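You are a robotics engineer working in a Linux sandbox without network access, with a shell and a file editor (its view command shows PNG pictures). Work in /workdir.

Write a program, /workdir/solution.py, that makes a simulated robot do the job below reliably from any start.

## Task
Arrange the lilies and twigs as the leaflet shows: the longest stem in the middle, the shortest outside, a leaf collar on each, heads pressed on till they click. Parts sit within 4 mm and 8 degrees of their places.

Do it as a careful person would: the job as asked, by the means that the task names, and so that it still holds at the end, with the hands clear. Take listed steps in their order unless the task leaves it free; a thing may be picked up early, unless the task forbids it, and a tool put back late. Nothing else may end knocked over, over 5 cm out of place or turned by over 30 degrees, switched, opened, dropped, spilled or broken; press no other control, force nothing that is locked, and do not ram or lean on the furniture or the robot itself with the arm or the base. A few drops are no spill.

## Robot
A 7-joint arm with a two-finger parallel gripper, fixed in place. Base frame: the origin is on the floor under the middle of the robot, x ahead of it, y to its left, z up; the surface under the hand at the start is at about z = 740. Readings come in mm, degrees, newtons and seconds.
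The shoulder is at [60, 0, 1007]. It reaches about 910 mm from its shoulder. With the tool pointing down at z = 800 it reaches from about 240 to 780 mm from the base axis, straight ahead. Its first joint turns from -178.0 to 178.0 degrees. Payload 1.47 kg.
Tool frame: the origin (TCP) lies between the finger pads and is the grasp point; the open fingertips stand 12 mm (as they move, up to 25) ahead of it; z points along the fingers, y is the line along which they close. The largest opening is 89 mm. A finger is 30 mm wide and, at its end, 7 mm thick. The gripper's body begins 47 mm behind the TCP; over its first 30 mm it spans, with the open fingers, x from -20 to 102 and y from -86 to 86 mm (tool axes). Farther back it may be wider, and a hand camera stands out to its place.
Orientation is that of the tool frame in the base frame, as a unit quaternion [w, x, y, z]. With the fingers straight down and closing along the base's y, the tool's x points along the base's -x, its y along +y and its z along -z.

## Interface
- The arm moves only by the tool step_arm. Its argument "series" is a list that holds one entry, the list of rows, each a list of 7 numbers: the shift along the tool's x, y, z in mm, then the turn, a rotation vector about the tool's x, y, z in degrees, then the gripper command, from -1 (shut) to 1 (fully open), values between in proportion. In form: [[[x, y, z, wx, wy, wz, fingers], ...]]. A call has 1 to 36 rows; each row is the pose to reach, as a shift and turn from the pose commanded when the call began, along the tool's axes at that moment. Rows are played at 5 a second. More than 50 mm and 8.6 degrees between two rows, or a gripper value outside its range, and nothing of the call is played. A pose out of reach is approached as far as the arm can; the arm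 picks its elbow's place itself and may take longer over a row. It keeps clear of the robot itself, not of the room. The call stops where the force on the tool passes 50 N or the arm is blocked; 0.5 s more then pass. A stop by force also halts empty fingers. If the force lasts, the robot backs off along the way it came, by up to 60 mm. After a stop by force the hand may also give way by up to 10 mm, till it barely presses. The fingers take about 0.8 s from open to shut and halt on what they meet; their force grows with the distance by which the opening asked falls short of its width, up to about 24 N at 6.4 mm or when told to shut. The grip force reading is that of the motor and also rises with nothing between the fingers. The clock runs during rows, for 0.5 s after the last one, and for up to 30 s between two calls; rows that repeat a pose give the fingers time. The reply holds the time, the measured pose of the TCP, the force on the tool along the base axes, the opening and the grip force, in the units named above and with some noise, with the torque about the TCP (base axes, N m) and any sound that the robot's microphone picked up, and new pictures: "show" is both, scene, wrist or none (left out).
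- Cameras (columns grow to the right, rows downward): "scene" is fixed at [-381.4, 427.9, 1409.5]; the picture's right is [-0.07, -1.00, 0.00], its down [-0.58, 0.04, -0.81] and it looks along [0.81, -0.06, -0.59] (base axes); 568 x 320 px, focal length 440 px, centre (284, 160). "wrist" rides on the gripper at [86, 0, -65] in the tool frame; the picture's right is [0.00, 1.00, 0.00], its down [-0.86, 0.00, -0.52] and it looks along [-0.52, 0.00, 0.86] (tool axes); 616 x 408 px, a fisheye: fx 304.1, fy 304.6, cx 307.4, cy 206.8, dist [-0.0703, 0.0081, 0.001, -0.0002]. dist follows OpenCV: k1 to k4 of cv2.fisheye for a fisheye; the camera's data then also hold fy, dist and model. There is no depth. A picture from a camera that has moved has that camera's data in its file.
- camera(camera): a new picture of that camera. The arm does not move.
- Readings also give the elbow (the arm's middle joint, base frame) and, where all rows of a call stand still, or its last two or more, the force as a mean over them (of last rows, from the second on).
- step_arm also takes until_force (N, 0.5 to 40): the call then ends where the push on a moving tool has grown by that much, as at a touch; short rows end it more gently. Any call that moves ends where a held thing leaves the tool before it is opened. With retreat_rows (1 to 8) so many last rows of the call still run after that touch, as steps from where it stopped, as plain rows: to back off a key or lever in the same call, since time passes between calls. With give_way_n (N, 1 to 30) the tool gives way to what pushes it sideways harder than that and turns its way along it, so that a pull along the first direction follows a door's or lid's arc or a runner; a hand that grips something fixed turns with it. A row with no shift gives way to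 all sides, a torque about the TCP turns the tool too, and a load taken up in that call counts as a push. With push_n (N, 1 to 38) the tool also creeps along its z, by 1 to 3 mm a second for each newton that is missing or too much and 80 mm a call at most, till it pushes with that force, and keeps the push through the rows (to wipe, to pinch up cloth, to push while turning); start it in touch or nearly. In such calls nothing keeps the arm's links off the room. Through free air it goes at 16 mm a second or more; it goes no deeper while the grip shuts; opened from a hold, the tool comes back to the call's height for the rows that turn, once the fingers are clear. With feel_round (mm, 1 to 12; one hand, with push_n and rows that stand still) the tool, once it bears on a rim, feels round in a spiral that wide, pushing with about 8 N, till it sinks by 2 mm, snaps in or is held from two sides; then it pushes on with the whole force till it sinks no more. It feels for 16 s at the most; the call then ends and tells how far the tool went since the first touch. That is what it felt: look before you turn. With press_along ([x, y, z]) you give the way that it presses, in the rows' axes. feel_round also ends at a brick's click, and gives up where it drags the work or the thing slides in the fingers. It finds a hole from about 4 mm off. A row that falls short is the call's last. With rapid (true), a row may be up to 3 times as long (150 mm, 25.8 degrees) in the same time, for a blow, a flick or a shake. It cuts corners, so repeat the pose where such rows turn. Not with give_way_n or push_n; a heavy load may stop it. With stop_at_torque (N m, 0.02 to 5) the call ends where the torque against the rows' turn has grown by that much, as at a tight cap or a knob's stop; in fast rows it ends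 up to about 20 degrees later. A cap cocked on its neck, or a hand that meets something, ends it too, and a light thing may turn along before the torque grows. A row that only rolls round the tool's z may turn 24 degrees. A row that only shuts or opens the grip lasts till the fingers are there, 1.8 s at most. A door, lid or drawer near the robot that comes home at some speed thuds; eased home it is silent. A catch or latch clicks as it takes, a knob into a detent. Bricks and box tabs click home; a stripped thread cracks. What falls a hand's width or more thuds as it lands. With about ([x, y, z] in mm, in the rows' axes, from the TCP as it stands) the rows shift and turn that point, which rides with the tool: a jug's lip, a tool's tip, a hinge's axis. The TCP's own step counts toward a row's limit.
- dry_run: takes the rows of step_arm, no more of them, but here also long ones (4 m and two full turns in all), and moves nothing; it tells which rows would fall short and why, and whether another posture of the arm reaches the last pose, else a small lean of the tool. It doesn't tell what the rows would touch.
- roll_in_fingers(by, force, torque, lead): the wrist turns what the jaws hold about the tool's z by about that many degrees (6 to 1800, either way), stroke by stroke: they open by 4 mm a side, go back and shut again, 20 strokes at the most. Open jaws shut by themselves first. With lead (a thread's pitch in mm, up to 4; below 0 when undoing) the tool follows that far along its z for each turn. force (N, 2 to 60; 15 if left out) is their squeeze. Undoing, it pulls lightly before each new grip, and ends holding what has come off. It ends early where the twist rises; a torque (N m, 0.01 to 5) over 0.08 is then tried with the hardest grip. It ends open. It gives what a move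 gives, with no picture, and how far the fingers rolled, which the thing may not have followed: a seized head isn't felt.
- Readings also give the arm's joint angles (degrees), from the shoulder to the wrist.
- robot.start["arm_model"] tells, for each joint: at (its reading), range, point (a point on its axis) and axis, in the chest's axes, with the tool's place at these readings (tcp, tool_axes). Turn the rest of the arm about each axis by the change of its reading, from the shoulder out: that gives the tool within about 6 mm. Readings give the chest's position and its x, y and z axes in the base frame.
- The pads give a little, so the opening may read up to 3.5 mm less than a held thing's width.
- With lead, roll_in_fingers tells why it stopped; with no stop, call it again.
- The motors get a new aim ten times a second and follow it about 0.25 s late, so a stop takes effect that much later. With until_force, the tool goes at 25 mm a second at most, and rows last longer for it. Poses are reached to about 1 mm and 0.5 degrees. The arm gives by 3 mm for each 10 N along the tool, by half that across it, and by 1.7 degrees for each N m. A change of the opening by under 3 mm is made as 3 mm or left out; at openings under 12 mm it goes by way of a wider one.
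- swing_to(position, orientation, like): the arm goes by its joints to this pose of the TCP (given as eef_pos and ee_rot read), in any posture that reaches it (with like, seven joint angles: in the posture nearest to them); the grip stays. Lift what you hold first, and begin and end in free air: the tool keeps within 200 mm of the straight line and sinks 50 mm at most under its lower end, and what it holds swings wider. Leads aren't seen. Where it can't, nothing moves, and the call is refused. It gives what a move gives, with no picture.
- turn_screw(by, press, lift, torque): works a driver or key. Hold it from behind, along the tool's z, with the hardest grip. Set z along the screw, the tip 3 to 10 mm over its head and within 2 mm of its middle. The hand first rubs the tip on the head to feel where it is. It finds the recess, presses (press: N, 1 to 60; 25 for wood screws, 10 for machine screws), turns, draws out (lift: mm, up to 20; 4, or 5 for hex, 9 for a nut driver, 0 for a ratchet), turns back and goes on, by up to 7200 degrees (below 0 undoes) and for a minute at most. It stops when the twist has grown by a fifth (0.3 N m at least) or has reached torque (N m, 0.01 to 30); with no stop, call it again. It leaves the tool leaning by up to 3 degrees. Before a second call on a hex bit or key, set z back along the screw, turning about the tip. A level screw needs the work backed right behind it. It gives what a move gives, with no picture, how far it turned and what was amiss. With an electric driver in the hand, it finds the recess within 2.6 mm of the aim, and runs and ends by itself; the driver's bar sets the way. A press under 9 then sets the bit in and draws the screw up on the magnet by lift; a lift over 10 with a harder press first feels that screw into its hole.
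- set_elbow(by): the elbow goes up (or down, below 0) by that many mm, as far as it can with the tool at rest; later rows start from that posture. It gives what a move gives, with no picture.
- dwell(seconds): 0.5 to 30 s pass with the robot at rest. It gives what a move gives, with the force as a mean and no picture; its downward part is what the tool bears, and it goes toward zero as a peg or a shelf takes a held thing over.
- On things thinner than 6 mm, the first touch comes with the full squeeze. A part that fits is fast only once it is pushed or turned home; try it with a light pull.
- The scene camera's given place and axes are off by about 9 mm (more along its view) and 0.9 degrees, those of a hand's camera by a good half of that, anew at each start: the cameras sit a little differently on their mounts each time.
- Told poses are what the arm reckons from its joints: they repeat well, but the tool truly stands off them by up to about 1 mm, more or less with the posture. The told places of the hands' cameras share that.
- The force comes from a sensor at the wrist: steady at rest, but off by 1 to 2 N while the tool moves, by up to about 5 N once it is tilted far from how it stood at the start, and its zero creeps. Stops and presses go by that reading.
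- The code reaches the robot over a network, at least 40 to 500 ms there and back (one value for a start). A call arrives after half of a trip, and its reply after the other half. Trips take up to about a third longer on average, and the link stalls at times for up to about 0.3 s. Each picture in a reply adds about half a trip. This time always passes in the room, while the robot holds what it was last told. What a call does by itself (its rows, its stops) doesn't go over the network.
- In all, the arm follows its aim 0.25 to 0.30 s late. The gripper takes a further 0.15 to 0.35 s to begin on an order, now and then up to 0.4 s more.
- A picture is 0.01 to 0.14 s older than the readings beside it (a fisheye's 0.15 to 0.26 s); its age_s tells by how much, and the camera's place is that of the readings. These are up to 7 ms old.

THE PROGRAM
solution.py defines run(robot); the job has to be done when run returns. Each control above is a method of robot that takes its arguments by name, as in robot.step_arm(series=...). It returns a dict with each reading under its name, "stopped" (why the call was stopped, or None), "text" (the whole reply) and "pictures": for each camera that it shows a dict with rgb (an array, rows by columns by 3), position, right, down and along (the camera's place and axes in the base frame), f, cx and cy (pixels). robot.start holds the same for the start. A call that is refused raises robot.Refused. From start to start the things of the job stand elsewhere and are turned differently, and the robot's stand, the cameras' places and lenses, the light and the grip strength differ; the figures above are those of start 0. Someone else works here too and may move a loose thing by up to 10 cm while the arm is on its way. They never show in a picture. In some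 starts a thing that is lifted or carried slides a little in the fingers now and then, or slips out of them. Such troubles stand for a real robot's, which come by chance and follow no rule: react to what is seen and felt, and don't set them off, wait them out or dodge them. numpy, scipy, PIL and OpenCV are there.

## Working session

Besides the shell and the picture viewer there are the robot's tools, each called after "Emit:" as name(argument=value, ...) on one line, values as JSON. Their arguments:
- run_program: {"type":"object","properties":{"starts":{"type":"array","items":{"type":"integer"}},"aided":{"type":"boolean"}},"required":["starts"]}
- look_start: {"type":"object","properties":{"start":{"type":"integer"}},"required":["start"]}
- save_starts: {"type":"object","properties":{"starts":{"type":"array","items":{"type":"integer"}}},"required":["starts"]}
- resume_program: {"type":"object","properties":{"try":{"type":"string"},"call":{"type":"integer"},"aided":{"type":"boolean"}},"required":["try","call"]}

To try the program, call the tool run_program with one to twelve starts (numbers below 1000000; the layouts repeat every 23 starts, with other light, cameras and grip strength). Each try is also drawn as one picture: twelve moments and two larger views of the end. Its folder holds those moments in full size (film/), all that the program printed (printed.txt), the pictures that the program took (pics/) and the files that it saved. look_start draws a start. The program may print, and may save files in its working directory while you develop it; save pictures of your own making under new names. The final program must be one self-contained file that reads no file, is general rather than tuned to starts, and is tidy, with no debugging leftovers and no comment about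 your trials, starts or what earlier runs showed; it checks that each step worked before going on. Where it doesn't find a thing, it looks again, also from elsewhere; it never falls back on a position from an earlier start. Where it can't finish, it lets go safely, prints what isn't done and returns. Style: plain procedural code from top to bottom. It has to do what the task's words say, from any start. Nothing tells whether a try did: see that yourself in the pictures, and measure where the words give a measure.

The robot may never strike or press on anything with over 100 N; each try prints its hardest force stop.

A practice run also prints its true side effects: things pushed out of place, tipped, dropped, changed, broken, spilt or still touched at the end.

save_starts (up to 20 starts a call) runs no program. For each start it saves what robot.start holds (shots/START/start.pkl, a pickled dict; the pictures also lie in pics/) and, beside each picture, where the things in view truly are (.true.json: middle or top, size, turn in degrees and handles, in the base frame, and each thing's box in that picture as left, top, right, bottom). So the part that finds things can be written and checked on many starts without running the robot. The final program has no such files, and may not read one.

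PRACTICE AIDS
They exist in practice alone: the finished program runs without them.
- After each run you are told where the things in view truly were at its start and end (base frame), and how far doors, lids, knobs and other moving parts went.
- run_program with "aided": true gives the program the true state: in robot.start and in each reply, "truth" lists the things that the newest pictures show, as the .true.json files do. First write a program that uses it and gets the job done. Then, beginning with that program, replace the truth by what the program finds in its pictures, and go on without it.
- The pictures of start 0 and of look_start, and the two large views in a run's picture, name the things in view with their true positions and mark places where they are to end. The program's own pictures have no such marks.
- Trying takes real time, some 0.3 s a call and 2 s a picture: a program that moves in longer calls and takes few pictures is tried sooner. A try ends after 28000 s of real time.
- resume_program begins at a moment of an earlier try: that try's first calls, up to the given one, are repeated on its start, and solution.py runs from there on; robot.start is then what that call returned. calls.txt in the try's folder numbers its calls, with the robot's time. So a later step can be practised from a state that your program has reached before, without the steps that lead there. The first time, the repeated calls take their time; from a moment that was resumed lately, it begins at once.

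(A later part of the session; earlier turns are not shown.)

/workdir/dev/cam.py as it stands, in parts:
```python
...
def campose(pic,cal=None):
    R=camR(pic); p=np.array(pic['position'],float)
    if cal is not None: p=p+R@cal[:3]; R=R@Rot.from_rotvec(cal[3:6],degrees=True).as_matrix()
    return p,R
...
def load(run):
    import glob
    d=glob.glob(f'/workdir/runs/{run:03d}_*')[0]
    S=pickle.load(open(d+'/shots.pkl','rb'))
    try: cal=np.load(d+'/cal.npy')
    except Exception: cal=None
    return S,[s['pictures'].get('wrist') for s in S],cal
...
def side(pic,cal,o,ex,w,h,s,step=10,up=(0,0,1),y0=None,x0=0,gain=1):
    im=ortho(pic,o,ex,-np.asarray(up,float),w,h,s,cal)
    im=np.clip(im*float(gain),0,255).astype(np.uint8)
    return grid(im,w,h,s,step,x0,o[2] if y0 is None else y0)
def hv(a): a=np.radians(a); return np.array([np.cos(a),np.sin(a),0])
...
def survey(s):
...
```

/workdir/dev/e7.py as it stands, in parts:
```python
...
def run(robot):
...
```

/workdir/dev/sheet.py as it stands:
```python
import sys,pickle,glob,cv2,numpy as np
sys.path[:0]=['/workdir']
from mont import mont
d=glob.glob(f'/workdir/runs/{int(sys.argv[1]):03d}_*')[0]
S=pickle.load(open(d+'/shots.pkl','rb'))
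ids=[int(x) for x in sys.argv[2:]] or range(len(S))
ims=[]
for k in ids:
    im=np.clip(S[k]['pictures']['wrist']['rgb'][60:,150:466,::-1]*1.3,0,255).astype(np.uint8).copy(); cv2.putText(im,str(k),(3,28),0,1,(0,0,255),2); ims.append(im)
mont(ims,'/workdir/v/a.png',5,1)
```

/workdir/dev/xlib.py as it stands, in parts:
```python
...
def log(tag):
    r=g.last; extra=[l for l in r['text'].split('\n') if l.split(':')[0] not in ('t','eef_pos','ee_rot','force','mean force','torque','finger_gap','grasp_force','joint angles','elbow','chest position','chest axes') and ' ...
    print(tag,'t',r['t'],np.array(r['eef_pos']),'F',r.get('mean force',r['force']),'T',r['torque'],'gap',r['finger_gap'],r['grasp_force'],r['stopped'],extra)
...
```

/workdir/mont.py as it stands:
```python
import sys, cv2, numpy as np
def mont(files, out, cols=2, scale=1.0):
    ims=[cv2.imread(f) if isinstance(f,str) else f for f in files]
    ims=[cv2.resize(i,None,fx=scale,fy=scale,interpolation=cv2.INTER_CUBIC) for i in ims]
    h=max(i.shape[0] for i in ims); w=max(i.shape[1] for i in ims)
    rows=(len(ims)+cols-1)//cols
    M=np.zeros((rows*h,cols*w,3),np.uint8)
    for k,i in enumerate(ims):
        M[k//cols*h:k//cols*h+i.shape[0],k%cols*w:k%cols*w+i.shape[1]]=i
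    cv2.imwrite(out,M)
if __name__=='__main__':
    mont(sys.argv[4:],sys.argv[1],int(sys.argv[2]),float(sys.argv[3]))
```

```bash
cd /workdir; head -32 runs/013_start5/printed.txt | cut -c1-190; python dev/sheet.py 13
```

```text
grip t 14.8 [529.3 114.1 949.2] F [-0.61, 1.47, 0.04] T [0.41, 0.11, 0.0] gap 14.4 27.7 None []
twig t 16.4 [528.8 113.9 969.2] F [-1.09, 2.66, -0.69] T [0.48, 0.17, 0.0] gap 14.4 28.4 None []
   truth brown willow twig [528.0, 114.0, 872.0] -105.0 0 [766.0, 979.0]
grip t 20.7 [528.9 113.3 950. ] F [-0.28, 0.35, 0.23] T [0.02, -0.03, 0.0] gap 34.4 0.0 None []
grip t 35.2 [394.7 204.6 886.1] F [-0.03, -0.04, -0.04] T [0.01, -0.01, 0.01] gap 6.1 27.4 None []
in t 42.9 [ 343.6 -140.8  918. ] F [-0.4, 0.1, 1.2] T [0.03, 0.04, 0.01] gap 6.1 27.3 None []
grip t 45.7 [ 343.5 -140.7  918. ] F [-0.06, -0.1, -0.04] T [0.02, 0.0, 0.0] gap 24.0 0.0 None []
   truth long green stem [343.0, -141.0, 853.0] -160.0 0 [778.0, 928.0]
MOVE [ 554.61 -336.    774.59] err 1.6467320099811003 stopped in row 2: the force on the tool changed by as much as was asked; the commanded pose now lies on the row's line, as far along as 
grip t 57.7 [ 553.5 -338.1  778.4] F [-1.02, -1.31, 3.85] T [-0.13, -0.05, -0.03] gap 56.0 27.2 None []
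   truth white lily head [591.0, -336.0, 756.0] -56.0 73 [712.0, 800.0]
   truth white lily head [590.0, -333.0, 1012.0] -56.0 73 [968.0, 1056.0]
refused it found no way there; nothing moved
   truth white lily head [372.0, -141.0, 983.0] -56.0 73 [939.0, 1027.0]
down 0.0 t 70.2 [ 334.8 -143.4  997.6] F [-0.3, -0.51, 0.14] T [0.01, -0.05, 0.0] gap 56.0 27.8 None []
down 4.0 t 71.6 [ 334.5 -143.4  993.9] F [-0.28, -0.53, 0.1] T [-0.01, -0.04, 0.0] gap 56.0 27.7 None []
down 8.0 t 73.1 [ 335.  -143.6  989.7] F [-0.34, -0.48, 0.03] T [-0.04, -0.06, -0.02] gap 56.0 27.4 None []
down 10.0 t 74.5 [ 334.8 -144.   988. ] F [-0.23, -0.46, 0.31] T [-0.02, -0.05, 0.0] gap 56.0 27.4 None []
down 12.0 t 75.9 [ 334.8 -143.5  985.7] F [-0.23, -0.97, 0.21] T [-0.02, -0.09, 0.0] gap 56.0 27.6 None []
down 13.0 t 77.4 [ 335.  -143.7  984.9] F [-0.19, -0.74, 0.37] T [-0.04, -0.07, -0.02] gap 56.0 27.7 None []
down 14.0 t 78.8 [ 334.9 -143.7  984. ] F [-0.12, -0.8, 0.45] T [-0.04, -0.05, -0.01] gap 56.0 27.7 None []
down 15.0 t 80.2 [ 335.  -144.2  982.8] F [-0.21, -0.79, 0.29] T [-0.03, -0.08, -0.01] gap 56.0 28.0 None []
down 16.0 t 81.7 [ 334.8 -142.8  982.2] F [0.08, -1.19, 0.89] T [-0.03, -0.1, 0.0] gap 56.0 27.7 None []
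down 17.0 t 83.1 [ 335.  -143.3  981.2] F [0.07, -1.18, 1.09] T [-0.04, -0.07, 0.0] gap 56.0 27.8 None []
down 18.0 t 84.5 [ 335.2 -143.4  980.4] F [0.09, -1.03, 1.02] T [-0.06, -0.1, -0.02] gap 56.0 27.4 None []
down 19.0 t 85.9 [ 335.8 -143.4  979.2] F [0.1, -1.27, 1.19] T [-0.05, -0.1, -0.01] gap 56.0 27.5 None []
down 20.0 t 87.3 [ 335.1 -143.6  978. ] F [0.31, -1.85, 1.49] T [-0.04, -0.1, 0.0] gap 56.0 27.6 None []
   truth white lily head [345.0, -141.0, 936.0] 174.0 3 [903.0, 969.0]
   truth long green stem [341.0, -137.0, 853.0] -171.0 4 [778.0, 928.0]
grip t 92.1 [ 335.1 -143.5  985.5] F [-0.51, -0.23, -0.14] T [0.02, -0.08, -0.01] gap 65.6 0.0 None []
   truth white lily head [375.0, -175.0, 791.0] -134.0 74 [758.0, 825.0]
   truth long green stem [341.0, -139.0, 853.0] -172.0 3 [778.0, 928.0]
```

View /workdir/v/a.png

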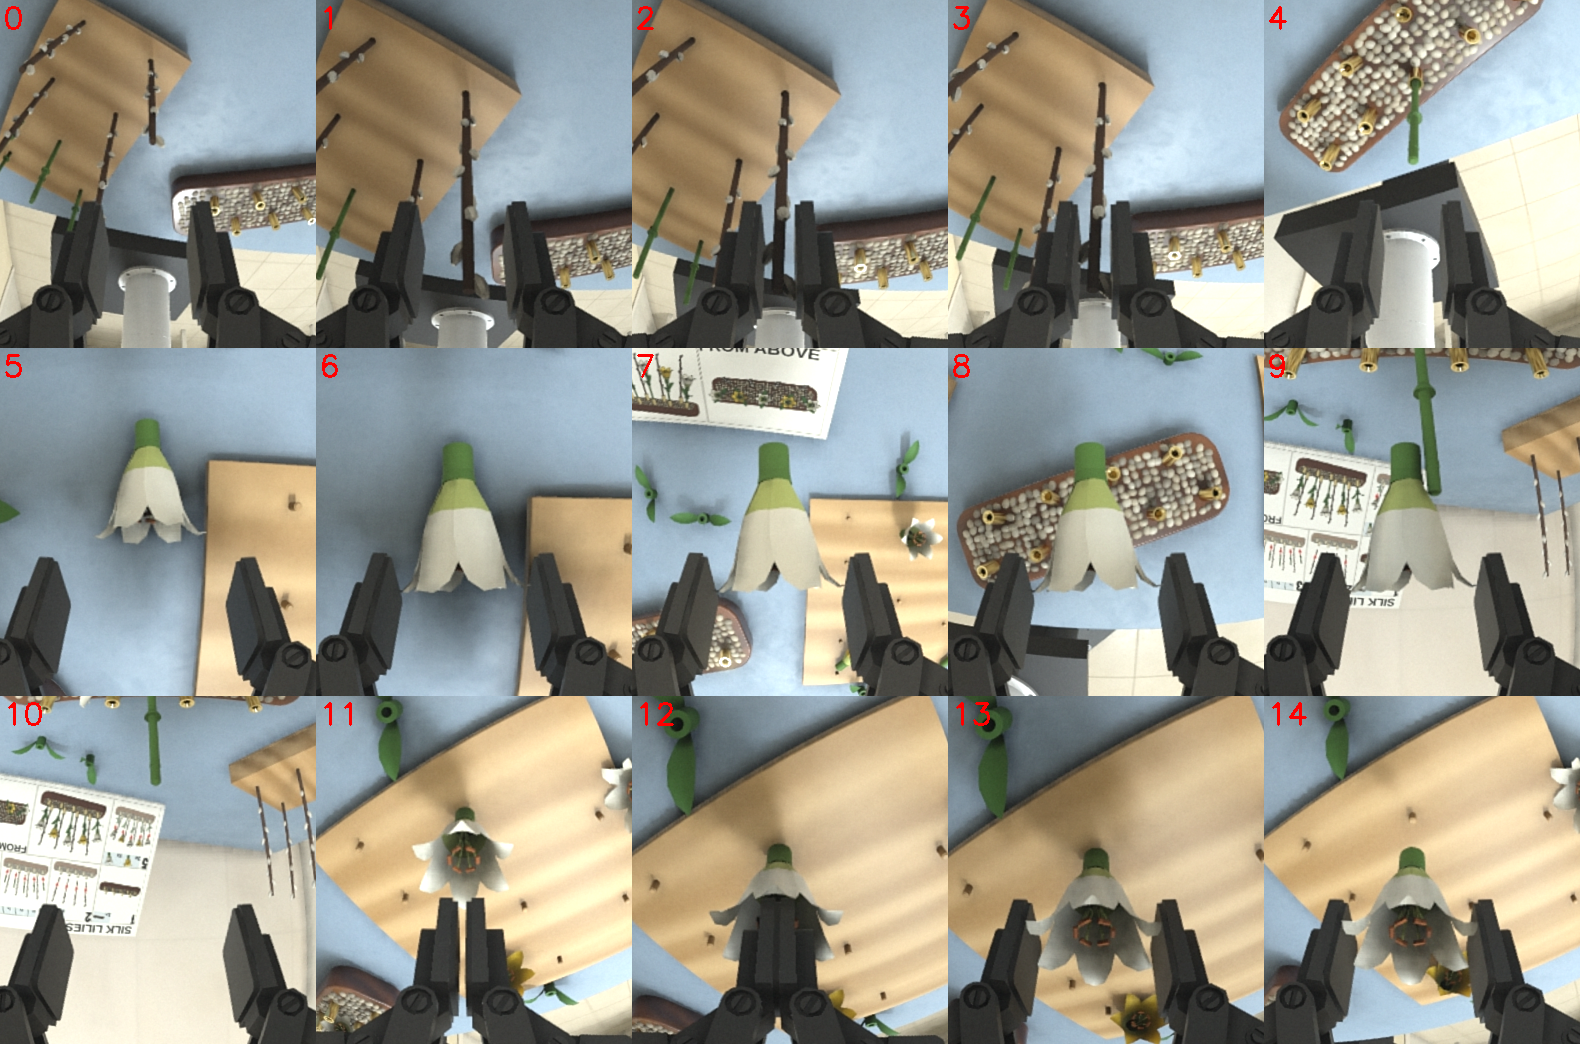

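```bash
cd /workdir; python - <<'E'
import sys; sys.path[:0]=['dev','.']
from cam import *; from mont import mont
S,P,cal=load(5); S2,P2,_=load(13)
ims=[]
for pic,c in ((P[19],(453,137)),(P[20],(453,137)),(P[20],(529,113)),(P[21],(529,113)),(P[21],(453,137)),(P[22],(453,137)),(P[22],(480,223)),(P[22],(529,113)),(P[22],(556,199)),(P2[1],(529,113)),(P2[0],(453,137))):
    o=np.array([*c,870.]); p,R=campose(pic,cal); d=o-p; az=np.degrees(np.arctan2(-d[1],-d[0]))
    im=side(pic,cal,o,hv(az+90),32,200,5,step=20,y0=870-746,gain=1.5); cv2.putText(im,'%d'%(((az+108)+180)%360-180),(60,30),0,.7,(255,0,0),2); ims.append(im)
mont(ims,'v/a.png',11,1)
E
```

```text
(no output)
```

View /workdir/v/a.png

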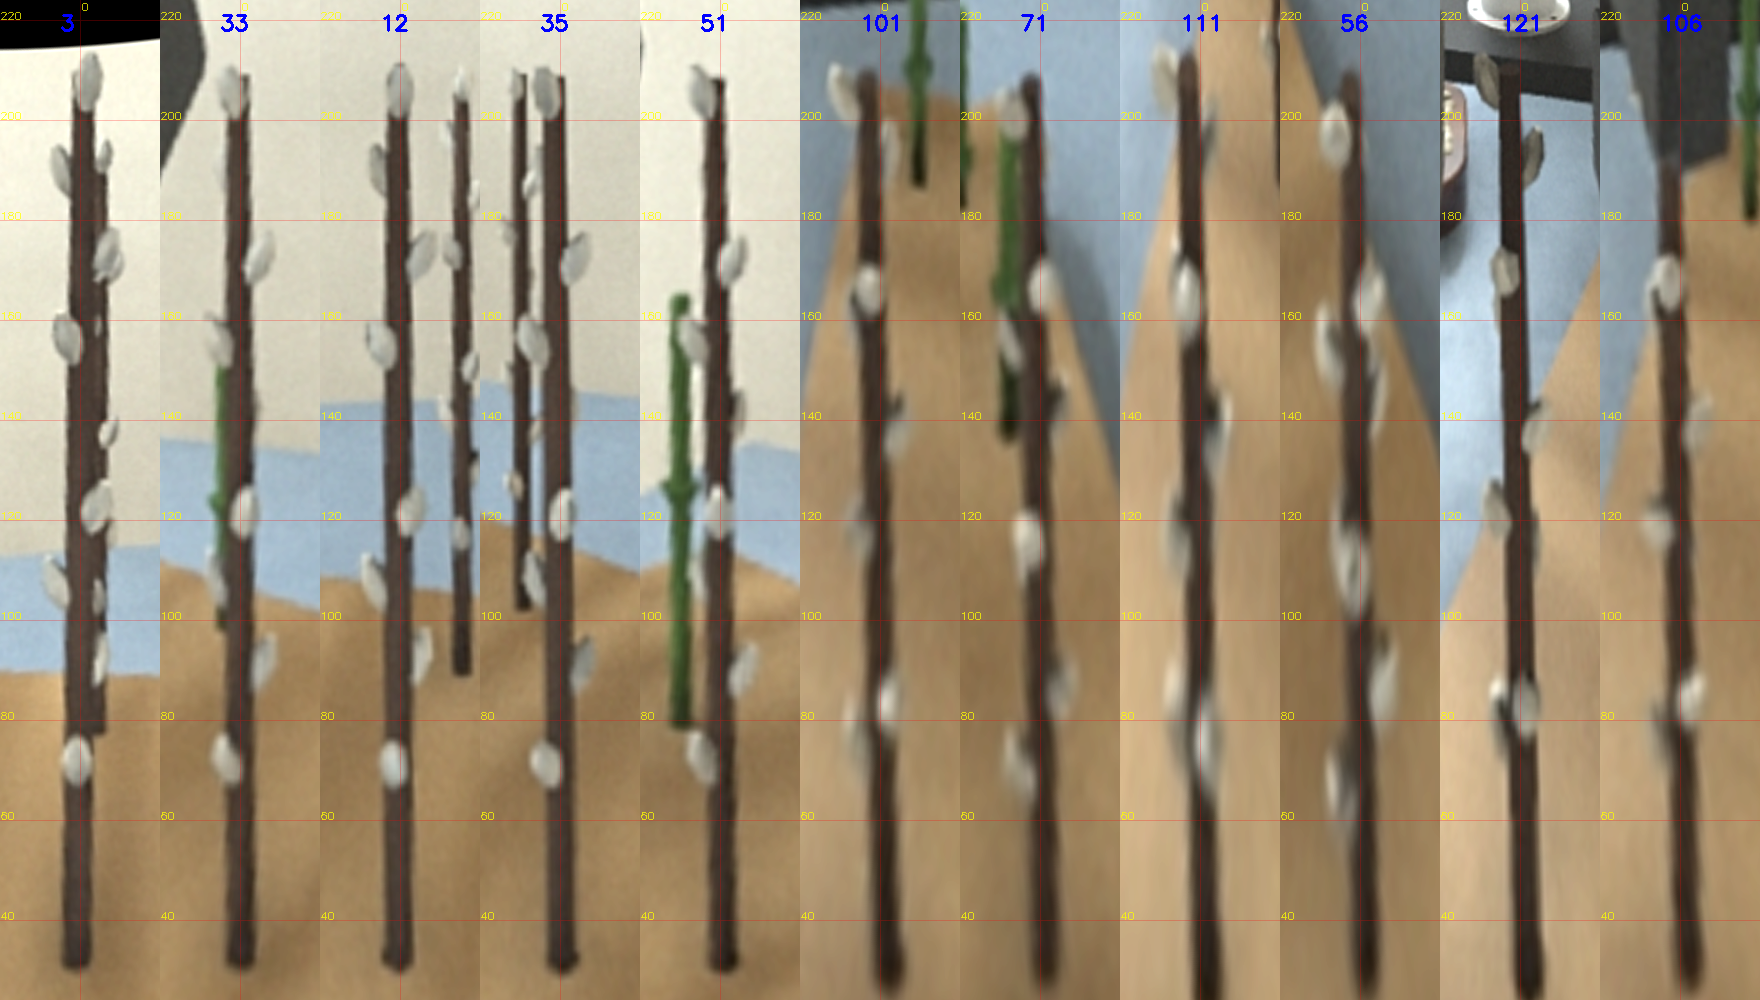

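```bash
mkdir -p /workdir/src; cd /workdir; cat > src/p1.py <<'E'
"""Arranges silk lilies and willow twigs in their stand, in the order of the leaflet.

Lengths are in mm and angles in degrees. A pose is a 4 x 4 matrix, in the base frame unless
said otherwise. A part's origin is the middle of its foot and its z runs along its axis.
"""
from types import SimpleNamespace as Record

import cv2
import numpy as np
from numpy.linalg import inv, norm
from scipy.optimize import least_squares
from scipy.spatial.transform import Rotation

S = Record()    # what is known of the robot and the table; filled in by run()


class Trouble(Exception):
    """A step did not work out and has to be begun again from a fresh look."""


# ---------------------------------------------------------------- geometry

UP = np.array([0.0, 0.0, 1.0])


def unit(v):
    return v / (norm(v, axis=-1, keepdims=True) + 1e-9)


def vectors(x, y, z):
    return np.stack(np.broadcast_arrays(x, y, z), -1).astype(float)


def pose_of(position, axes=np.eye(3)):
    position, axes = np.asarray(position, float), np.asarray(axes, float)
    pose = np.zeros(np.broadcast_shapes(position.shape[:-1], axes.shape[:-2]) + (4, 4))
    pose[..., :3, :3], pose[..., :3, 3], pose[..., 3, 3] = axes, position, 1
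    return pose


def shift(x=0, y=0, z=0):
    return pose_of(vectors(x, y, z))


def turn(x=0, y=0, z=0):
    """The rotation by this rotation vector."""
    vector = vectors(x, y, z)
    axes = Rotation.from_rotvec(vector.reshape(-1, 3), degrees=True).as_matrix()
    return pose_of(np.zeros(3), axes.reshape(vector.shape[:-1] + (3, 3)))


def rotation_vector(pose):
    return Rotation.from_matrix(pose[..., :3, :3]).as_rotvec(degrees=True)


def apply(pose, points):
    """Points (n, 3) carried by one pose or by a stack of poses."""
    return np.asarray(points) @ np.swapaxes(pose[..., :3, :3], -1, -2) + pose[..., None, :3, 3]


def point_of(pose, x=0, y=0, z=0):
    return pose[..., :3, :3] @ np.array([x, y, z], float) + pose[..., :3, 3]


def between(a, b, shares):
    """Poses on the straight way from a to b."""
    way = inv(a) @ b
    shares = np.asarray(shares, float)[:, None]
    return a @ pose_of(shares * way[:3, 3]) @ turn(*(shares * rotation_vector(way)).T)


def apart(a, b):
    """The distance and the angle between two poses."""
    way = inv(a) @ b
    return norm(way[..., :3, 3], axis=-1), norm(rotation_vector(way), axis=-1)


def bearing(v):
    return np.degrees(np.arctan2(v[..., 1], v[..., 0]))


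def cos(angle):
    return np.cos(np.radians(angle))


def sin(angle):
    return np.sin(np.radians(angle))


def combinations(*values):
    """Every combination of the values, as one flat array for each argument."""
    return [a.ravel() for a in np.meshgrid(*values, indexing="ij")]


def ramp(value, zero, one):
    return np.clip((value - zero) / (one - zero), 0, 1)


# ---------------------------------------------------------------- the parts and the fixtures

TABLE, GREEN, PLANT, WHITE, YELLOW, BRASS, WOOD, BARK, THING = range(9)    # colour classes

STEM_LENGTH = {"long": 150, "medium": 125, "short": 100}
TWIG_LENGTH = 209.5
BUD_HEIGHTS = np.array([71, 91, 107, 122, 140, 156, 172, 190, 206])
BUD_ANGLES = 137.5 * np.arange(9)
SOCKET_DEPTH, RACK_DEPTH = 27.5, 30
COLLAR_DROP = 52.5    # a collar rests this far under the top of its stem
HEAD_DEPTH = 12.5     # a head has clicked when the stem is this deep in it

# The sockets in the stand's frame: x and y of the mouth, then the lean toward x and toward y.
SOCKET_TABLE = [(-131.5, -22, -10, 0), (-65.5, -22, -5, 0), (0, -22, 0, 0), (65.5, -22, 5, 0),
                (131.5, -22, 10, 0), (-102.5, 30, -7, 7), (-34.7, 30, -3, 7), (34.7, 30, 3, 7),
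                (102.5, 30, 7, 7)]
SOCKETS = [shift(x, y, 65.5) @ turn(-back, side) @ shift(z=-SOCKET_DEPTH)
           for x, y, side, back in SOCKET_TABLE]

# The leaflet's steps: which part goes to which socket, and how it is turned there.
STEPS = [("twig", 5, 0), ("twig", 6, 0), ("twig", 7, 0), ("twig", 8, 0),
         ("long", 2, 0), ("medium", 1, 0), ("medium", 3, 0), ("short", 0, 0), ("short", 4, 0),
         ("collar", 0, 55), ("collar", 4, 125), ("collar", 1, 115), ("collar", 3, 65),
         ("collar", 2, 80),
         ("white", 0, 0), ("white", 4, 0), ("yellow", 1, 0), ("yellow", 3, 0), ("white", 2, 0)]
RODS, HEADS = ("twig", *STEM_LENGTH), ("white", "yellow")

# A shape is made of:
#   tubes: bodies of revolution (pose, h0, r0, h1, r1, colour, ends that show against others),
#   rims:  fixed edge points (points, outward directions, colour),
#   marks: points that show a colour (points, colour),
#   balls: spheres (x, y, z, radius) that fill it.


def balls_along(profile, pitch=5):
    heights, radii = np.transpose(profile)
    h = np.linspace(heights[0], heights[-1], int(np.ptp(heights) / pitch) + 2)
    return np.column_stack([0 * h, 0 * h, h, np.interp(h, heights, radii)])


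def blade(profile, angles):
    """The edges, their outward directions and the ribs of leaves set round the axis.

    The profile lists radius, height and half width from the root to the tip."""
    r, h, w = np.transpose(profile)
    tip = unit(vectors(r[-1] - r[-2], 0, h[-1] - h[-2]))
    edge = np.vstack([vectors(r, w, h)[:-1], vectors(r, -w, h)[:-1], [[r[-1], 0, h[-1]]]])
    out = np.vstack([[[0, 1, 0]] * (len(r) - 1), [[0, -1, 0]] * (len(r) - 1), [tip]])
    spins = turn(z=angles)
    return [apply(spins, p).reshape(-1, 3) for p in (edge, out, vectors(r, 0, h)[:-1])]


def stem_shape(length):
    bead = length - 53
    return Record(tubes=[(np.eye(4), 0, 3, length, 3, GREEN, (0, 1)),
                         (np.eye(4), bead - 2.5, 5, bead - 1, 5, GREEN, ())],
                  rims=[], marks=[(vectors(0, 0, np.arange(length - 4, 32, -8)), GREEN)],
                  balls=np.vstack([balls_along([(3, 3), (length - 2, 3)]), [0, 0, bead - 2, 5.5]]),
                  middle=length / 2, band=2)


def twig_shape():
    buds = vectors(4.8 * cos(BUD_ANGLES), 4.8 * sin(BUD_ANGLES), BUD_HEIGHTS)
    bare = np.r_[38, 48, 58, (BUD_HEIGHTS[1:] + BUD_HEIGHTS[:-1]) / 2]
    return Record(tubes=[(np.eye(4), 0, 3, TWIG_LENGTH, 2.2, BARK, (0, 1))], rims=[], buds=buds,
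                  marks=[(vectors(0, 0, bare), BARK)],
                  balls=np.vstack([balls_along([(3, 3), (TWIG_LENGTH - 1, 2.3)]),
                                   np.column_stack([buds, np.full(9, 3.2)])]),
                  middle=TWIG_LENGTH / 2, band=2)


def collar_shape():
    leaf = [(12, 10.5, 3.6), (17, 15.8, 5.6), (22, 20.3, 7), (27, 24, 7.3), (32, 27, 6.2),
            (37, 29, 3.6), (42, 30, 0)]
    edge, out, rib = blade(leaf, [0, 180])
    fill = np.vstack([edge * [1, 0.6, 1], rib])
    return Record(tubes=[(np.eye(4), 0, 7, 16, 7, GREEN, (0, 1))], rims=[(edge, out, GREEN)],
                  marks=[(np.vstack([rib, vectors([4, -4, 0, 0], [0, 0, 4, -4], 8)]), GREEN)],
                  balls=np.vstack([balls_along([(5, 7), (11, 7)]),
                                   np.column_stack([fill, np.full(len(fill), 2.5)])]),
                  middle=12, band=2)


def head_shape(colour):
    edge, out, rib = blade([(20.5, 56, 7.5), (23.5, 60, 4.8), (28, 63, 0)], np.arange(0, 360, 60))
    cup = np.vstack([vectors(r * cos(np.arange(0, 360, 90)), r * sin(np.arange(0, 360, 90)), h)
                     for r, h in ((8, 40), (12, 50))])
    fill = np.vstack([edge, rib])
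    return Record(tubes=[(np.eye(4), 0, 6.75, 18, 6.75, GREEN, (0, 1)),
                         (np.eye(4), 18, 7, 31, 12.5, PLANT, (1,)),
                         (np.eye(4), 31, 12.5, 53, 19.5, colour, ())],
                  rims=[(edge, out, colour)],
                  marks=[(vectors([3, -3, 0, 0, 0], [0, 0, 3, -3, 0], [8, 8, 8, 8, 3]), GREEN),
                         (vectors([5, -5, 0, 0], [0, 0, 5, -5], 22), PLANT), (cup, colour)],
                  balls=np.vstack([balls_along([(5, 6.75), (17, 6.75), (31, 12), (48, 17)]),
                                   np.column_stack([fill, np.full(len(fill), 2)])]),
                  middle=30, band=2)


def block_shape(length, width, height, colour, corner=0):
    """A block on the table, known by its upright sides."""
    x, y = np.linspace(-1, 1, 14) * (length / 2 - corner - 4), np.linspace(-1, 1, 10) * (
        width / 2 - corner - 4)
    edge = np.vstack([vectors(x, width / 2, 0), vectors(x, -width / 2, 0),
                      vectors(length / 2, y, 0), vectors(-length / 2, y, 0)])
    out = np.repeat([[0, 1, 0], [0, -1, 0], [1, 0, 0], [-1, 0, 0]], [14, 14, 10, 10], axis=0)
    return Record(tubes=[], rims=[], marks=[], sides=(edge, out, colour),
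                  size=np.array([length, width, height]), middle=0, band=7)


def stand_shape():
    shape = block_shape(330, 105, 35, THING, corner=25)
    shape.tubes = [(socket, 10, 6.75, SOCKET_DEPTH, 6.75, BRASS, (1,)) for socket in SOCKETS]
    shape.marks = [(np.array([point_of(socket, z=20) for socket in SOCKETS]), BRASS)]
    return shape


def leaflet_shape():
    """The leaflet's origin is the middle of its front edge; its face leans back along y."""
    x, rise = np.linspace(-200, 200, 20), np.linspace(10, 250, 12)
    edge = np.vstack([vectors(x, 0, 1), vectors(210, 0.6 * rise, rise),
                      vectors(-210, 0.6 * rise, rise)])
    out = np.repeat([[0, -1, 0], [1, 0, 0], [-1, 0, 0]], [20, 12, 12], axis=0)
    return Record(tubes=[], rims=[(edge, out, THING)], marks=[], middle=0, band=8)


SHAPES = {"twig": twig_shape(), "collar": collar_shape(), "white": head_shape(WHITE),
          "yellow": head_shape(YELLOW), "stand": stand_shape(), "leaflet": leaflet_shape(),
          "board": block_shape(240, 280, 12, WOOD), "rack": block_shape(165, 265, 36, WOOD),
          **{name: stem_shape(length) for name, length in STEM_LENGTH.items()}}
E
cat > src/p2.py <<'E'


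# ---------------------------------------------------------------- pictures

def chroma(rgb):
    """Log ratios of red and of blue to green, and the brightness."""
    light = cv2.GaussianBlur(rgb.astype(np.float32), (0, 0), 0.6) + 5
    red, green, blue = np.moveaxis(np.log(light), -1, 0)
    return red - green, blue - green, light.mean(-1)


def colour_cast(samples):
    """How the camera tints white, judged by the blue table top, the bluest large thing in view."""
    u, v, light = np.concatenate([np.reshape(s, (3, -1)) for s in samples], axis=1)
    u, v = u[light > 50], v[light > 50]
    top = v - u > np.percentile(v - u, 75)
    return np.median(u[top]) + 0.12, np.median(v[top]) - 0.13


def colour_maps(rgb, cast):
    """For each colour class, how much each pixel belongs to it."""
    u, v, light = chroma(rgb)
    u, v = u - cast[0], v - cast[1]
    warm = u - v
    around = cv2.morphologyEx(light, cv2.MORPH_CLOSE, np.ones((27, 27)))
    maps = np.empty((9,) + u.shape, np.float32)
    maps[TABLE] = ramp(-warm, 0.06, 0.17)
    maps[THING] = 1 - maps[TABLE]
    maps[GREEN] = ramp(np.minimum(-u, -v), 0.06, 0.22)
    maps[PLANT] = ramp(np.minimum(0.07 - u, -0.12 - v), 0, 0.12)
    maps[WHITE] = (ramp(warm, -0.19, -0.08) * ramp(warm, 0.32, 0.17) * ramp(v, -0.3, -0.18)
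                   * ramp(light / np.median(light), 0.35, 0.55))
    maps[YELLOW] = ramp(-v, 0.42, 0.7) * ramp(u, -0.15, 0)
    maps[BRASS] = ramp(-v, 0.22, 0.45) * ramp(u, -0.08, 0.04)
    maps[WOOD] = ramp(warm, 0.12, 0.28) * ramp(v, -0.65, -0.5) * ramp(u, -0.04, 0.05)
    maps[BARK] = ramp(light / around, 0.85, 0.55) * ramp(u, -0.08, 0.04)
    return maps


def to_pixels(lens, points):
    """Pixel columns and rows of points given in the camera's frame."""
    x, y, z = np.moveaxis(np.asarray(points, np.float32), -1, 0)
    if "dist" in lens:
        r = np.hypot(x, y) + 1e-6
        angle = np.minimum(np.arctan2(r, z), 1.5)
        k, a2 = [float(c) for c in lens["dist"]], angle * angle
        scale = angle * (1 + a2 * (k[0] + a2 * (k[1] + a2 * (k[2] + a2 * k[3])))) / r
    else:
        scale = 1 / np.maximum(z, 1)
    return (float(lens["f"]) * x * scale + float(lens["cx"]),
            float(lens.get("fy", lens["f"])) * y * scale + float(lens["cy"]))


def to_rays(lens, pixels):
    """Directions of the fisheye's pixels in the camera's frame."""
    flat = (pixels - [lens["cx"], lens["cy"]]) / [lens["f"], lens["fy"]]
    bent = angle = norm(flat, axis=1)
    for _ in range(10):
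        angle = bent / np.polyval([*lens["dist"][::-1], 1], angle * angle)
    return np.column_stack([unit(flat) * np.sin(angle)[:, None], np.cos(angle)])


def told_eye(picture):
    axes = np.column_stack([picture["right"], picture["down"], picture["along"]])
    return pose_of(picture["position"], Rotation.from_matrix(axes).as_matrix())


def eye_of(view):
    return view.told @ view.mount


def blank_out(view, hulls):
    """The view with the convex hulls of these point sets (base frame) marked as unknown."""
    mask = np.zeros(view.maps.shape[1:], np.uint8)
    for points in hulls:
        pixels = np.stack(to_pixels(view.lens, apply(inv(eye_of(view)), points)), -1)
        cv2.fillConvexPoly(mask, cv2.convexHull(np.round(pixels).astype(np.int32)), 1)
    hidden = cv2.dilate(mask, np.ones((5, 5))) > 0
    return Record(**{**vars(view), "maps": np.where(hidden, np.float32(np.nan), view.maps)})


def make_view(picture, cast, mount):
    maps = colour_maps(picture["rgb"], cast)
    row, column = np.indices(maps.shape[1:])
    rim = np.hypot(column - picture["cx"], row - picture["cy"]) > 0.48 * maps.shape[2]
    maps[:, rim & ("dist" in picture)] = maps[:, [0, -1]] = np.nan
    return Record(lens=picture, told=told_eye(picture), mount=mount, maps=maps)


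def hand_view(picture, gap):
    """A picture of the hand's camera, with the hand itself marked as unknown."""
    view = make_view(picture, S.cast, S.mount)
    view.tool = view.told @ inv(S.camera)
    low, high = hand_boxes(gap)
    return blank_out(view, [apply(view.tool, box_points(a, b))
                            for a, b in zip(low[:-CAMERA_BOXES], high[:-CAMERA_BOXES])])


def sample(view, points, colours):
    """How much the view shows these colours at points (m, n, 3) of the camera's frame."""
    count, height, width = view.maps.shape
    column, row = to_pixels(view.lens, points)
    row = np.clip(row, 0, height - 1) + np.float32(height) * np.asarray(colours, np.float32)
    stack = view.maps.reshape(count * height, width)
    return np.vstack([cv2.remap(stack, column[k:k + 30000], row[k:k + 30000], cv2.INTER_LINEAR,
                                borderValue=np.nan) for k in range(0, len(row), 30000)])


def seen_colour(views, points, colours, unseen=0.0):
    """The mean over the views, nearer ones counting more, at points (m, n, 3) of the base frame."""
    total = weight = 0
    for view in views:
        local = apply(inv(eye_of(view)).astype(np.float32), points.astype(np.float32))
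        value = sample(view, local, colours)
        near = np.where(np.isnan(value), 0, (400 / norm(local, axis=-1)) ** 3)
        total, weight = total + near * np.nan_to_num(value), weight + near
    return (total + 0.02 * unseen) / (weight + 0.02)


def calibrate(pictures):
    """How the hand's camera truly sits, from features that several of its pictures share."""
    sift, matcher = cv2.SIFT_create(contrastThreshold=0.02), cv2.BFMatcher()
    features = []
    for picture in pictures:
        keys, codes = sift.detectAndCompute(cv2.cvtColor(picture["rgb"], cv2.COLOR_RGB2GRAY), None)
        features.append((np.array([key.pt for key in keys]) - 0.25, codes))
    told, matches = np.array([told_eye(picture) for picture in pictures]), []
    for i, j in zip(*np.triu_indices(len(pictures), 1)):
        for best, second in matcher.knnMatch(features[i][1], features[j][1], k=2):
            a, b = features[i][0][best.queryIdx], features[j][0][best.trainIdx]
            if best.distance < 0.7 * second.distance and norm(a - b) > 5:
                matches.append((i, j, *a, *b))
    matches = np.array(matches)
    first, second = matches[:, :2].astype(int).T
    rays = to_rays(pictures[0], matches[:, 2:4]), to_rays(pictures[0], matches[:, 4:])

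    def misses(error):
        eyes = told @ shift(*error[:3]) @ turn(*error[3:])
        a, b = [np.einsum("nij,nj->ni", eyes[k, :3, :3], r) for k, r in zip((first, second), rays)]
        base = eyes[second, :3, 3] - eyes[first, :3, 3]
        na, nb = np.cross(base, a), np.cross(base, b)
        miss = pictures[0]["f"] * (na * b).sum(1) / np.sqrt((na ** 2 + nb ** 2).sum(1) + 1e-6)
        return np.r_[miss, error / [50, 50, 50, 5, 5, 5]]

    error = np.zeros(6)
    for scale in (3, 1, 0.3):
        error = least_squares(misses, error, loss="cauchy", f_scale=scale).x
    return shift(*error[:3]) @ turn(*error[3:])


# ---------------------------------------------------------------- fitting shapes to pictures

def tube_outline(tube, eye):
    """Points on the outline of a body of revolution seen from the eye, and their normals."""
    frame, h0, r0, h1, r1, colour, ends = tube
    x, y, z = apply(inv(frame), [eye])[0]
    reach, slope = np.hypot(x, y) + 1e-6, (r1 - r0) / (h1 - h0)
    share = np.linspace(0.06, 0.94, max(2, int(np.sqrt(h1 - h0) * 1.3)))
    h, r = np.tile(h0 + share * (h1 - h0), 2), np.tile(r0 + share * (r1 - r0), 2)
    graze = np.degrees(np.arccos(np.clip((r + slope * (z - h)) / reach, -1, 1)))
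    angle, lift = graze * np.repeat([1, -1], len(share)), np.full(len(h), -slope)
    for end in ends:
        he, re, sign = (h1, r1, 1) if end else (h0, r0, -1)
        half = np.linspace(-70, 70, 7) + (180 if (z - he) * sign > 0 else 0)
        h, r = np.r_[h, np.full(7, he)], np.r_[r, np.full(7, re)]
        angle, lift = np.r_[angle, half], np.r_[lift, sign * np.abs(cos(half))]
    angle = angle + np.degrees(np.arctan2(y, x))
    return (apply(frame, vectors(r * cos(angle), r * sin(angle), h)),
            vectors(cos(angle), sin(angle), lift) @ frame[:3, :3].T, colour)


def outline(shape, eye):
    """Pairs of points just inside and just outside the shape's outline, seen from the eye.

    Gives the inner and outer points, their colours, and which of them lie on the round body."""
    pieces = [tube_outline(tube, eye) for tube in shape.tubes]
    on_body = sum(len(piece[0]) for piece in pieces) if hasattr(shape, "balls") else 0
    pieces += shape.rims
    if hasattr(shape, "sides"):
        edge, out, colour = shape.sides
        far = ((eye - edge) * out).sum(1, keepdims=True) < 0
        pieces.append((edge + far * shape.size[2] * UP, out, colour))
    if hasattr(shape, "buds"):
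        buds = shape.buds[(unit(eye - shape.buds) * unit(shape.buds * [1, 1, 0])).sum(1) > -0.1]
        for out in (UP, -UP, unit(np.cross(buds, UP)), unit(np.cross(UP, buds))):
            pieces.append((buds + out * [2.6, 2.6, 4.8], out + 0 * buds, WHITE))
    points, out = [np.vstack([piece[k] for piece in pieces]) for k in (0, 1)]
    colours = np.concatenate([np.full(len(piece[0]), piece[2]) for piece in pieces])
    sight = unit(points - eye)
    out = unit(out - sight * (out * sight).sum(1, keepdims=True))
    fine = np.minimum(norm(points - eye, axis=1, keepdims=True) / 250, shape.band)
    offsets = np.vstack([out * fine, out * shape.band])
    points = np.vstack([points, points])
    return (points - offsets, points + offsets, np.tile(colours, 2),
            np.tile(np.arange(len(colours)) < on_body, 2))


def contrast(shape, view, poses, unspun, about):
    """For each pose, how well the outline parts the colours, pair by pair; NaN where unseen."""
    to_eye = inv(eye_of(view))
    inner, outer, colours, on_body = outline(shape, inv(to_eye @ about)[:3, 3])
    result = np.empty((len(poses), len(colours)), np.float32)
    for chosen, frames in ((on_body, unspun), (~on_body, poses)):
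        if chosen.any():
            frames = (to_eye @ frames).astype(np.float32)
            a, b = [sample(view, apply(frames, p[chosen].astype(np.float32)), colours[chosen])
                    for p in (inner, outer)]
            result[:, chosen] = a - 0.85 * b
    return result


def match(shape, pose, views):
    """How well the shape shows at this pose, from 0 to 1, and the share of it that is in view."""
    values = np.concatenate([contrast(shape, view, pose[None], pose[None], pose)[0]
                             for view in views])
    seen = ~np.isnan(values)
    return values[seen].sum() / (seen.sum() + 1), seen.mean()


def fit(shape, pose, views, spread, rounds=16, penalty=None, pivot=None):
    """The pose nearby at which the shape fits the views best, by an evolving cloud of trials.

    spread gives the uncertainty along and about the shape's x, y and z; zero holds that fixed."""
    random, spread = np.random.default_rng(0), np.array(spread, float)
    pivot = shift(z=shape.middle if pivot is None else pivot)
    mean, cover = np.zeros(6), np.eye(6)
    rank = np.log(20.5) - np.log(np.arange(1, 21))
    rank /= rank.sum()

    def poses_at(steps):
        x, y, z, a, b, c = (steps * spread).T
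        unspun = pose @ pivot @ shift(x, y, z) @ turn(a, b) @ inv(pivot)
        return unspun @ turn(z=c), unspun

    for _ in range(rounds):
        steps = mean + random.standard_normal((120, 6)) @ np.linalg.cholesky(cover).T
        steps[0] = mean
        poses, unspun = poses_at(steps)
        unspun = unspun @ turn(z=mean[5] * spread[5])
        score = sum(np.nan_to_num(contrast(shape, view, poses, unspun, poses[0])).mean(1)
                    for view in views) / len(views) - 0.0005 * (steps ** 2).sum(1)
        if penalty:
            score = score - penalty(poses)
        best = steps[np.argsort(-score)[:20]] - mean
        cover = 0.3 * cover + 0.7 * (best.T * rank) @ best + 1e-6 * np.eye(6)
        mean = mean + rank @ best
    return poses_at(mean)[0]


def best_views(views, point, count):
    """The views that show the point, the nearest first."""
    shown = [(norm(eye_of(view)[:3, 3] - point), k) for k, view in enumerate(views)
             if not np.isnan(sample(view, apply(inv(eye_of(view)), [[point]]), [TABLE])[0, 0])]
    return [views[k] for _, k in sorted(shown)[:count]]
E
cat > src/p3.py <<'E'


# ---------------------------------------------------------------- the hand and what is in its way

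FULL_GAP = 88.8
CAMERA_BOXES = 4


def fingertip(gap):
    """How far the fingertips stand ahead of the TCP at this opening."""
    return np.interp(gap, [0, 20, 40, 56, 70, 80, 88.8], [24.4, 24.1, 22.5, 20.3, 17.3, 14.3, 11])


def hand_boxes(gap):
    """The low and high corners of boxes that fill the hand; the camera's boxes come last."""
    tip, side = fingertip(gap), gap / 2
    finger = [(-15, side, tip - 15, 15, side + 6.5, tip),
              (-15, side, tip - 37, 15, side + 11.5, tip - 15),
              (-15, side + 2, tip - 52, 15, side + 20, tip - 36),
              (-16, 8, -47, 16, min(side + 34, 70), tip - 48),
              (-16, 8, -80, 16, min(side + 48, 86), -40)]
    boxes = finger + [(x0, -y1, z0, x1, -y0, z1) for x0, y0, z0, x1, y1, z1 in finger]
    boxes += [(-20, -50, -85, 20, 50, -47), (-42, -50, -150, 38, 50, -85),
              (76, -13, -86, 103, 13, -58), (55, -10, -112, 92, 10, -80),
              (30, -10, -140, 68, 10, -100)]
    boxes = np.array(boxes, float)
    return boxes[:, :3], boxes[:, 3:]


def box_points(low, high):
    """The corners of a box and the middles of its edges and faces."""
    return vectors(*combinations(*np.linspace(low, high, 3).T))
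E
cat > dev/off.py <<'E'
import sys,time,importlib; sys.path[:0]=['/workdir/dev','/workdir']
import glob,pickle
from cam import survey,load
from mont import mont
for f in sorted(glob.glob('/workdir/src/p?.py')): exec(compile(open(f).read(),f,'exec'))
np.set_printoptions(precision=2, suppress=True, linewidth=170)
def rpose(r):
    w,x,y,z=r['ee_rot']; return pose_of(r['eef_pos'],Rotation.from_quat([x,y,z,w]).as_matrix())
def setup(shots,cal=True):
    shots=[r for r in shots if 'wrist' in r['pictures']]
    pics=[r['pictures']['wrist'] for r in shots]
    S.camera=inv(rpose(shots[0]))@told_eye(pics[0]); S.cast=colour_cast([np.array(chroma(p['rgb']))[:,:250:3,60:-60:3] for p in pics])
    S.mount=calibrate(pics) if cal is True else shift(*cal[:3])@turn(*cal[3:])
    return [hand_view(p,r['finger_gap']) for p,r in zip(pics,shots)]
def vec6(T): return np.r_[T[:3,3],rotation_vector(T)]
def draw(view,items,centre=None,size=60,out=300):
    c=centre if centre is not None else point_of(items[0][1],z=SHAPES[items[0][0]].middle)
    E=inv(eye_of(view)); l=apply(E,[c]); u,v=[float(a[0]) for a in to_pixels(view.lens,l)]; h=size*304/norm(l); k=out/(2*h)
    M=np.array([[k,0,-(u-h)*k],[0,k,-(v-h)*k]])
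    im=cv2.warpAffine(np.ascontiguousarray(view.lens['rgb'][...,::-1]),M,(out,out),flags=cv2.INTER_CUBIC)
    im=np.clip(im*1.25,0,255).astype(np.uint8)
    for kind,pose in items:
        a,b,col,_=outline(SHAPES[kind],inv(E@pose)[:3,3]); p=apply(E@pose,(a+b)[:len(a)//2]/2)
        for x,y in zip(*to_pixels(view.lens,p)): cv2.circle(im,(int(round((x-u+h)*k*16)),int(round((y-v+h)*k*16))),16,(0,0,255),-1,cv2.LINE_AA,4)
    return im
def maps_im(view):
    m=np.nan_to_num(view.maps,nan=0); col=np.array([[120,60,20],[0,200,0],[0,55,130],[255,255,255],[0,230,255],[0,0,0],[30,70,110],[255,0,255],[0,0,0]])
    im=np.clip(np.einsum('kij,kc->ijc',m,col),0,255).astype(np.uint8); im[np.isnan(view.maps[0])]=(0,0,90); return im
E
python - <<'E'
exec(open('/workdir/dev/off.py').read())
ims=[]
for s,k in ((13,3),(16,-2),(14,-1)):
    sh,T=survey(s); t=time.time(); V=setup(sh); print(s,vec6(S.mount),vec6(S.camera),S.cast,time.time()-t)
    ims+=[np.ascontiguousarray(V[k].lens['rgb'][...,::-1]),maps_im(V[k])]
sh,T=survey(5); V=setup(sh); print(vec6(S.mount))
sh,P,cal=load(13); V=setup(sh,np.array([3.8,-6.1,-1.3,-.59,.44,.15]))
ims+=[maps_im(V[k]) for k in (2,7,8)]
mont([ims[i] for i in (0,2,4,1,3,5,6,7,8)],'v/a.png',3,1)
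E
```

```text
13 [-0.52  4.37 -2.26 -0.01 -0.37 -0.5 ] [ 86.6    0.   -63.7  -24.38 -24.42  87.63] (np.float32(0.053987138), np.float32(-0.14348495)) 4.8661792278289795
16 [ 4.    4.03  1.7   0.34  0.26 -0.19] [ 86.6   -0.4  -63.7  -24.43 -24.46  87.63] (np.float32(0.08022224), np.float32(-0.08710182)) 3.8256757259368896
14 [ 5.44  3.63  2.13  0.07  0.18 -0.02] [ 86.6    0.5  -63.8  -24.39 -24.43  87.57] (np.float32(-0.11782063), np.float32(0.015308976)) 4.82831883430481
[ 4.65 -6.07 -1.57 -0.64  0.34  0.19]
```

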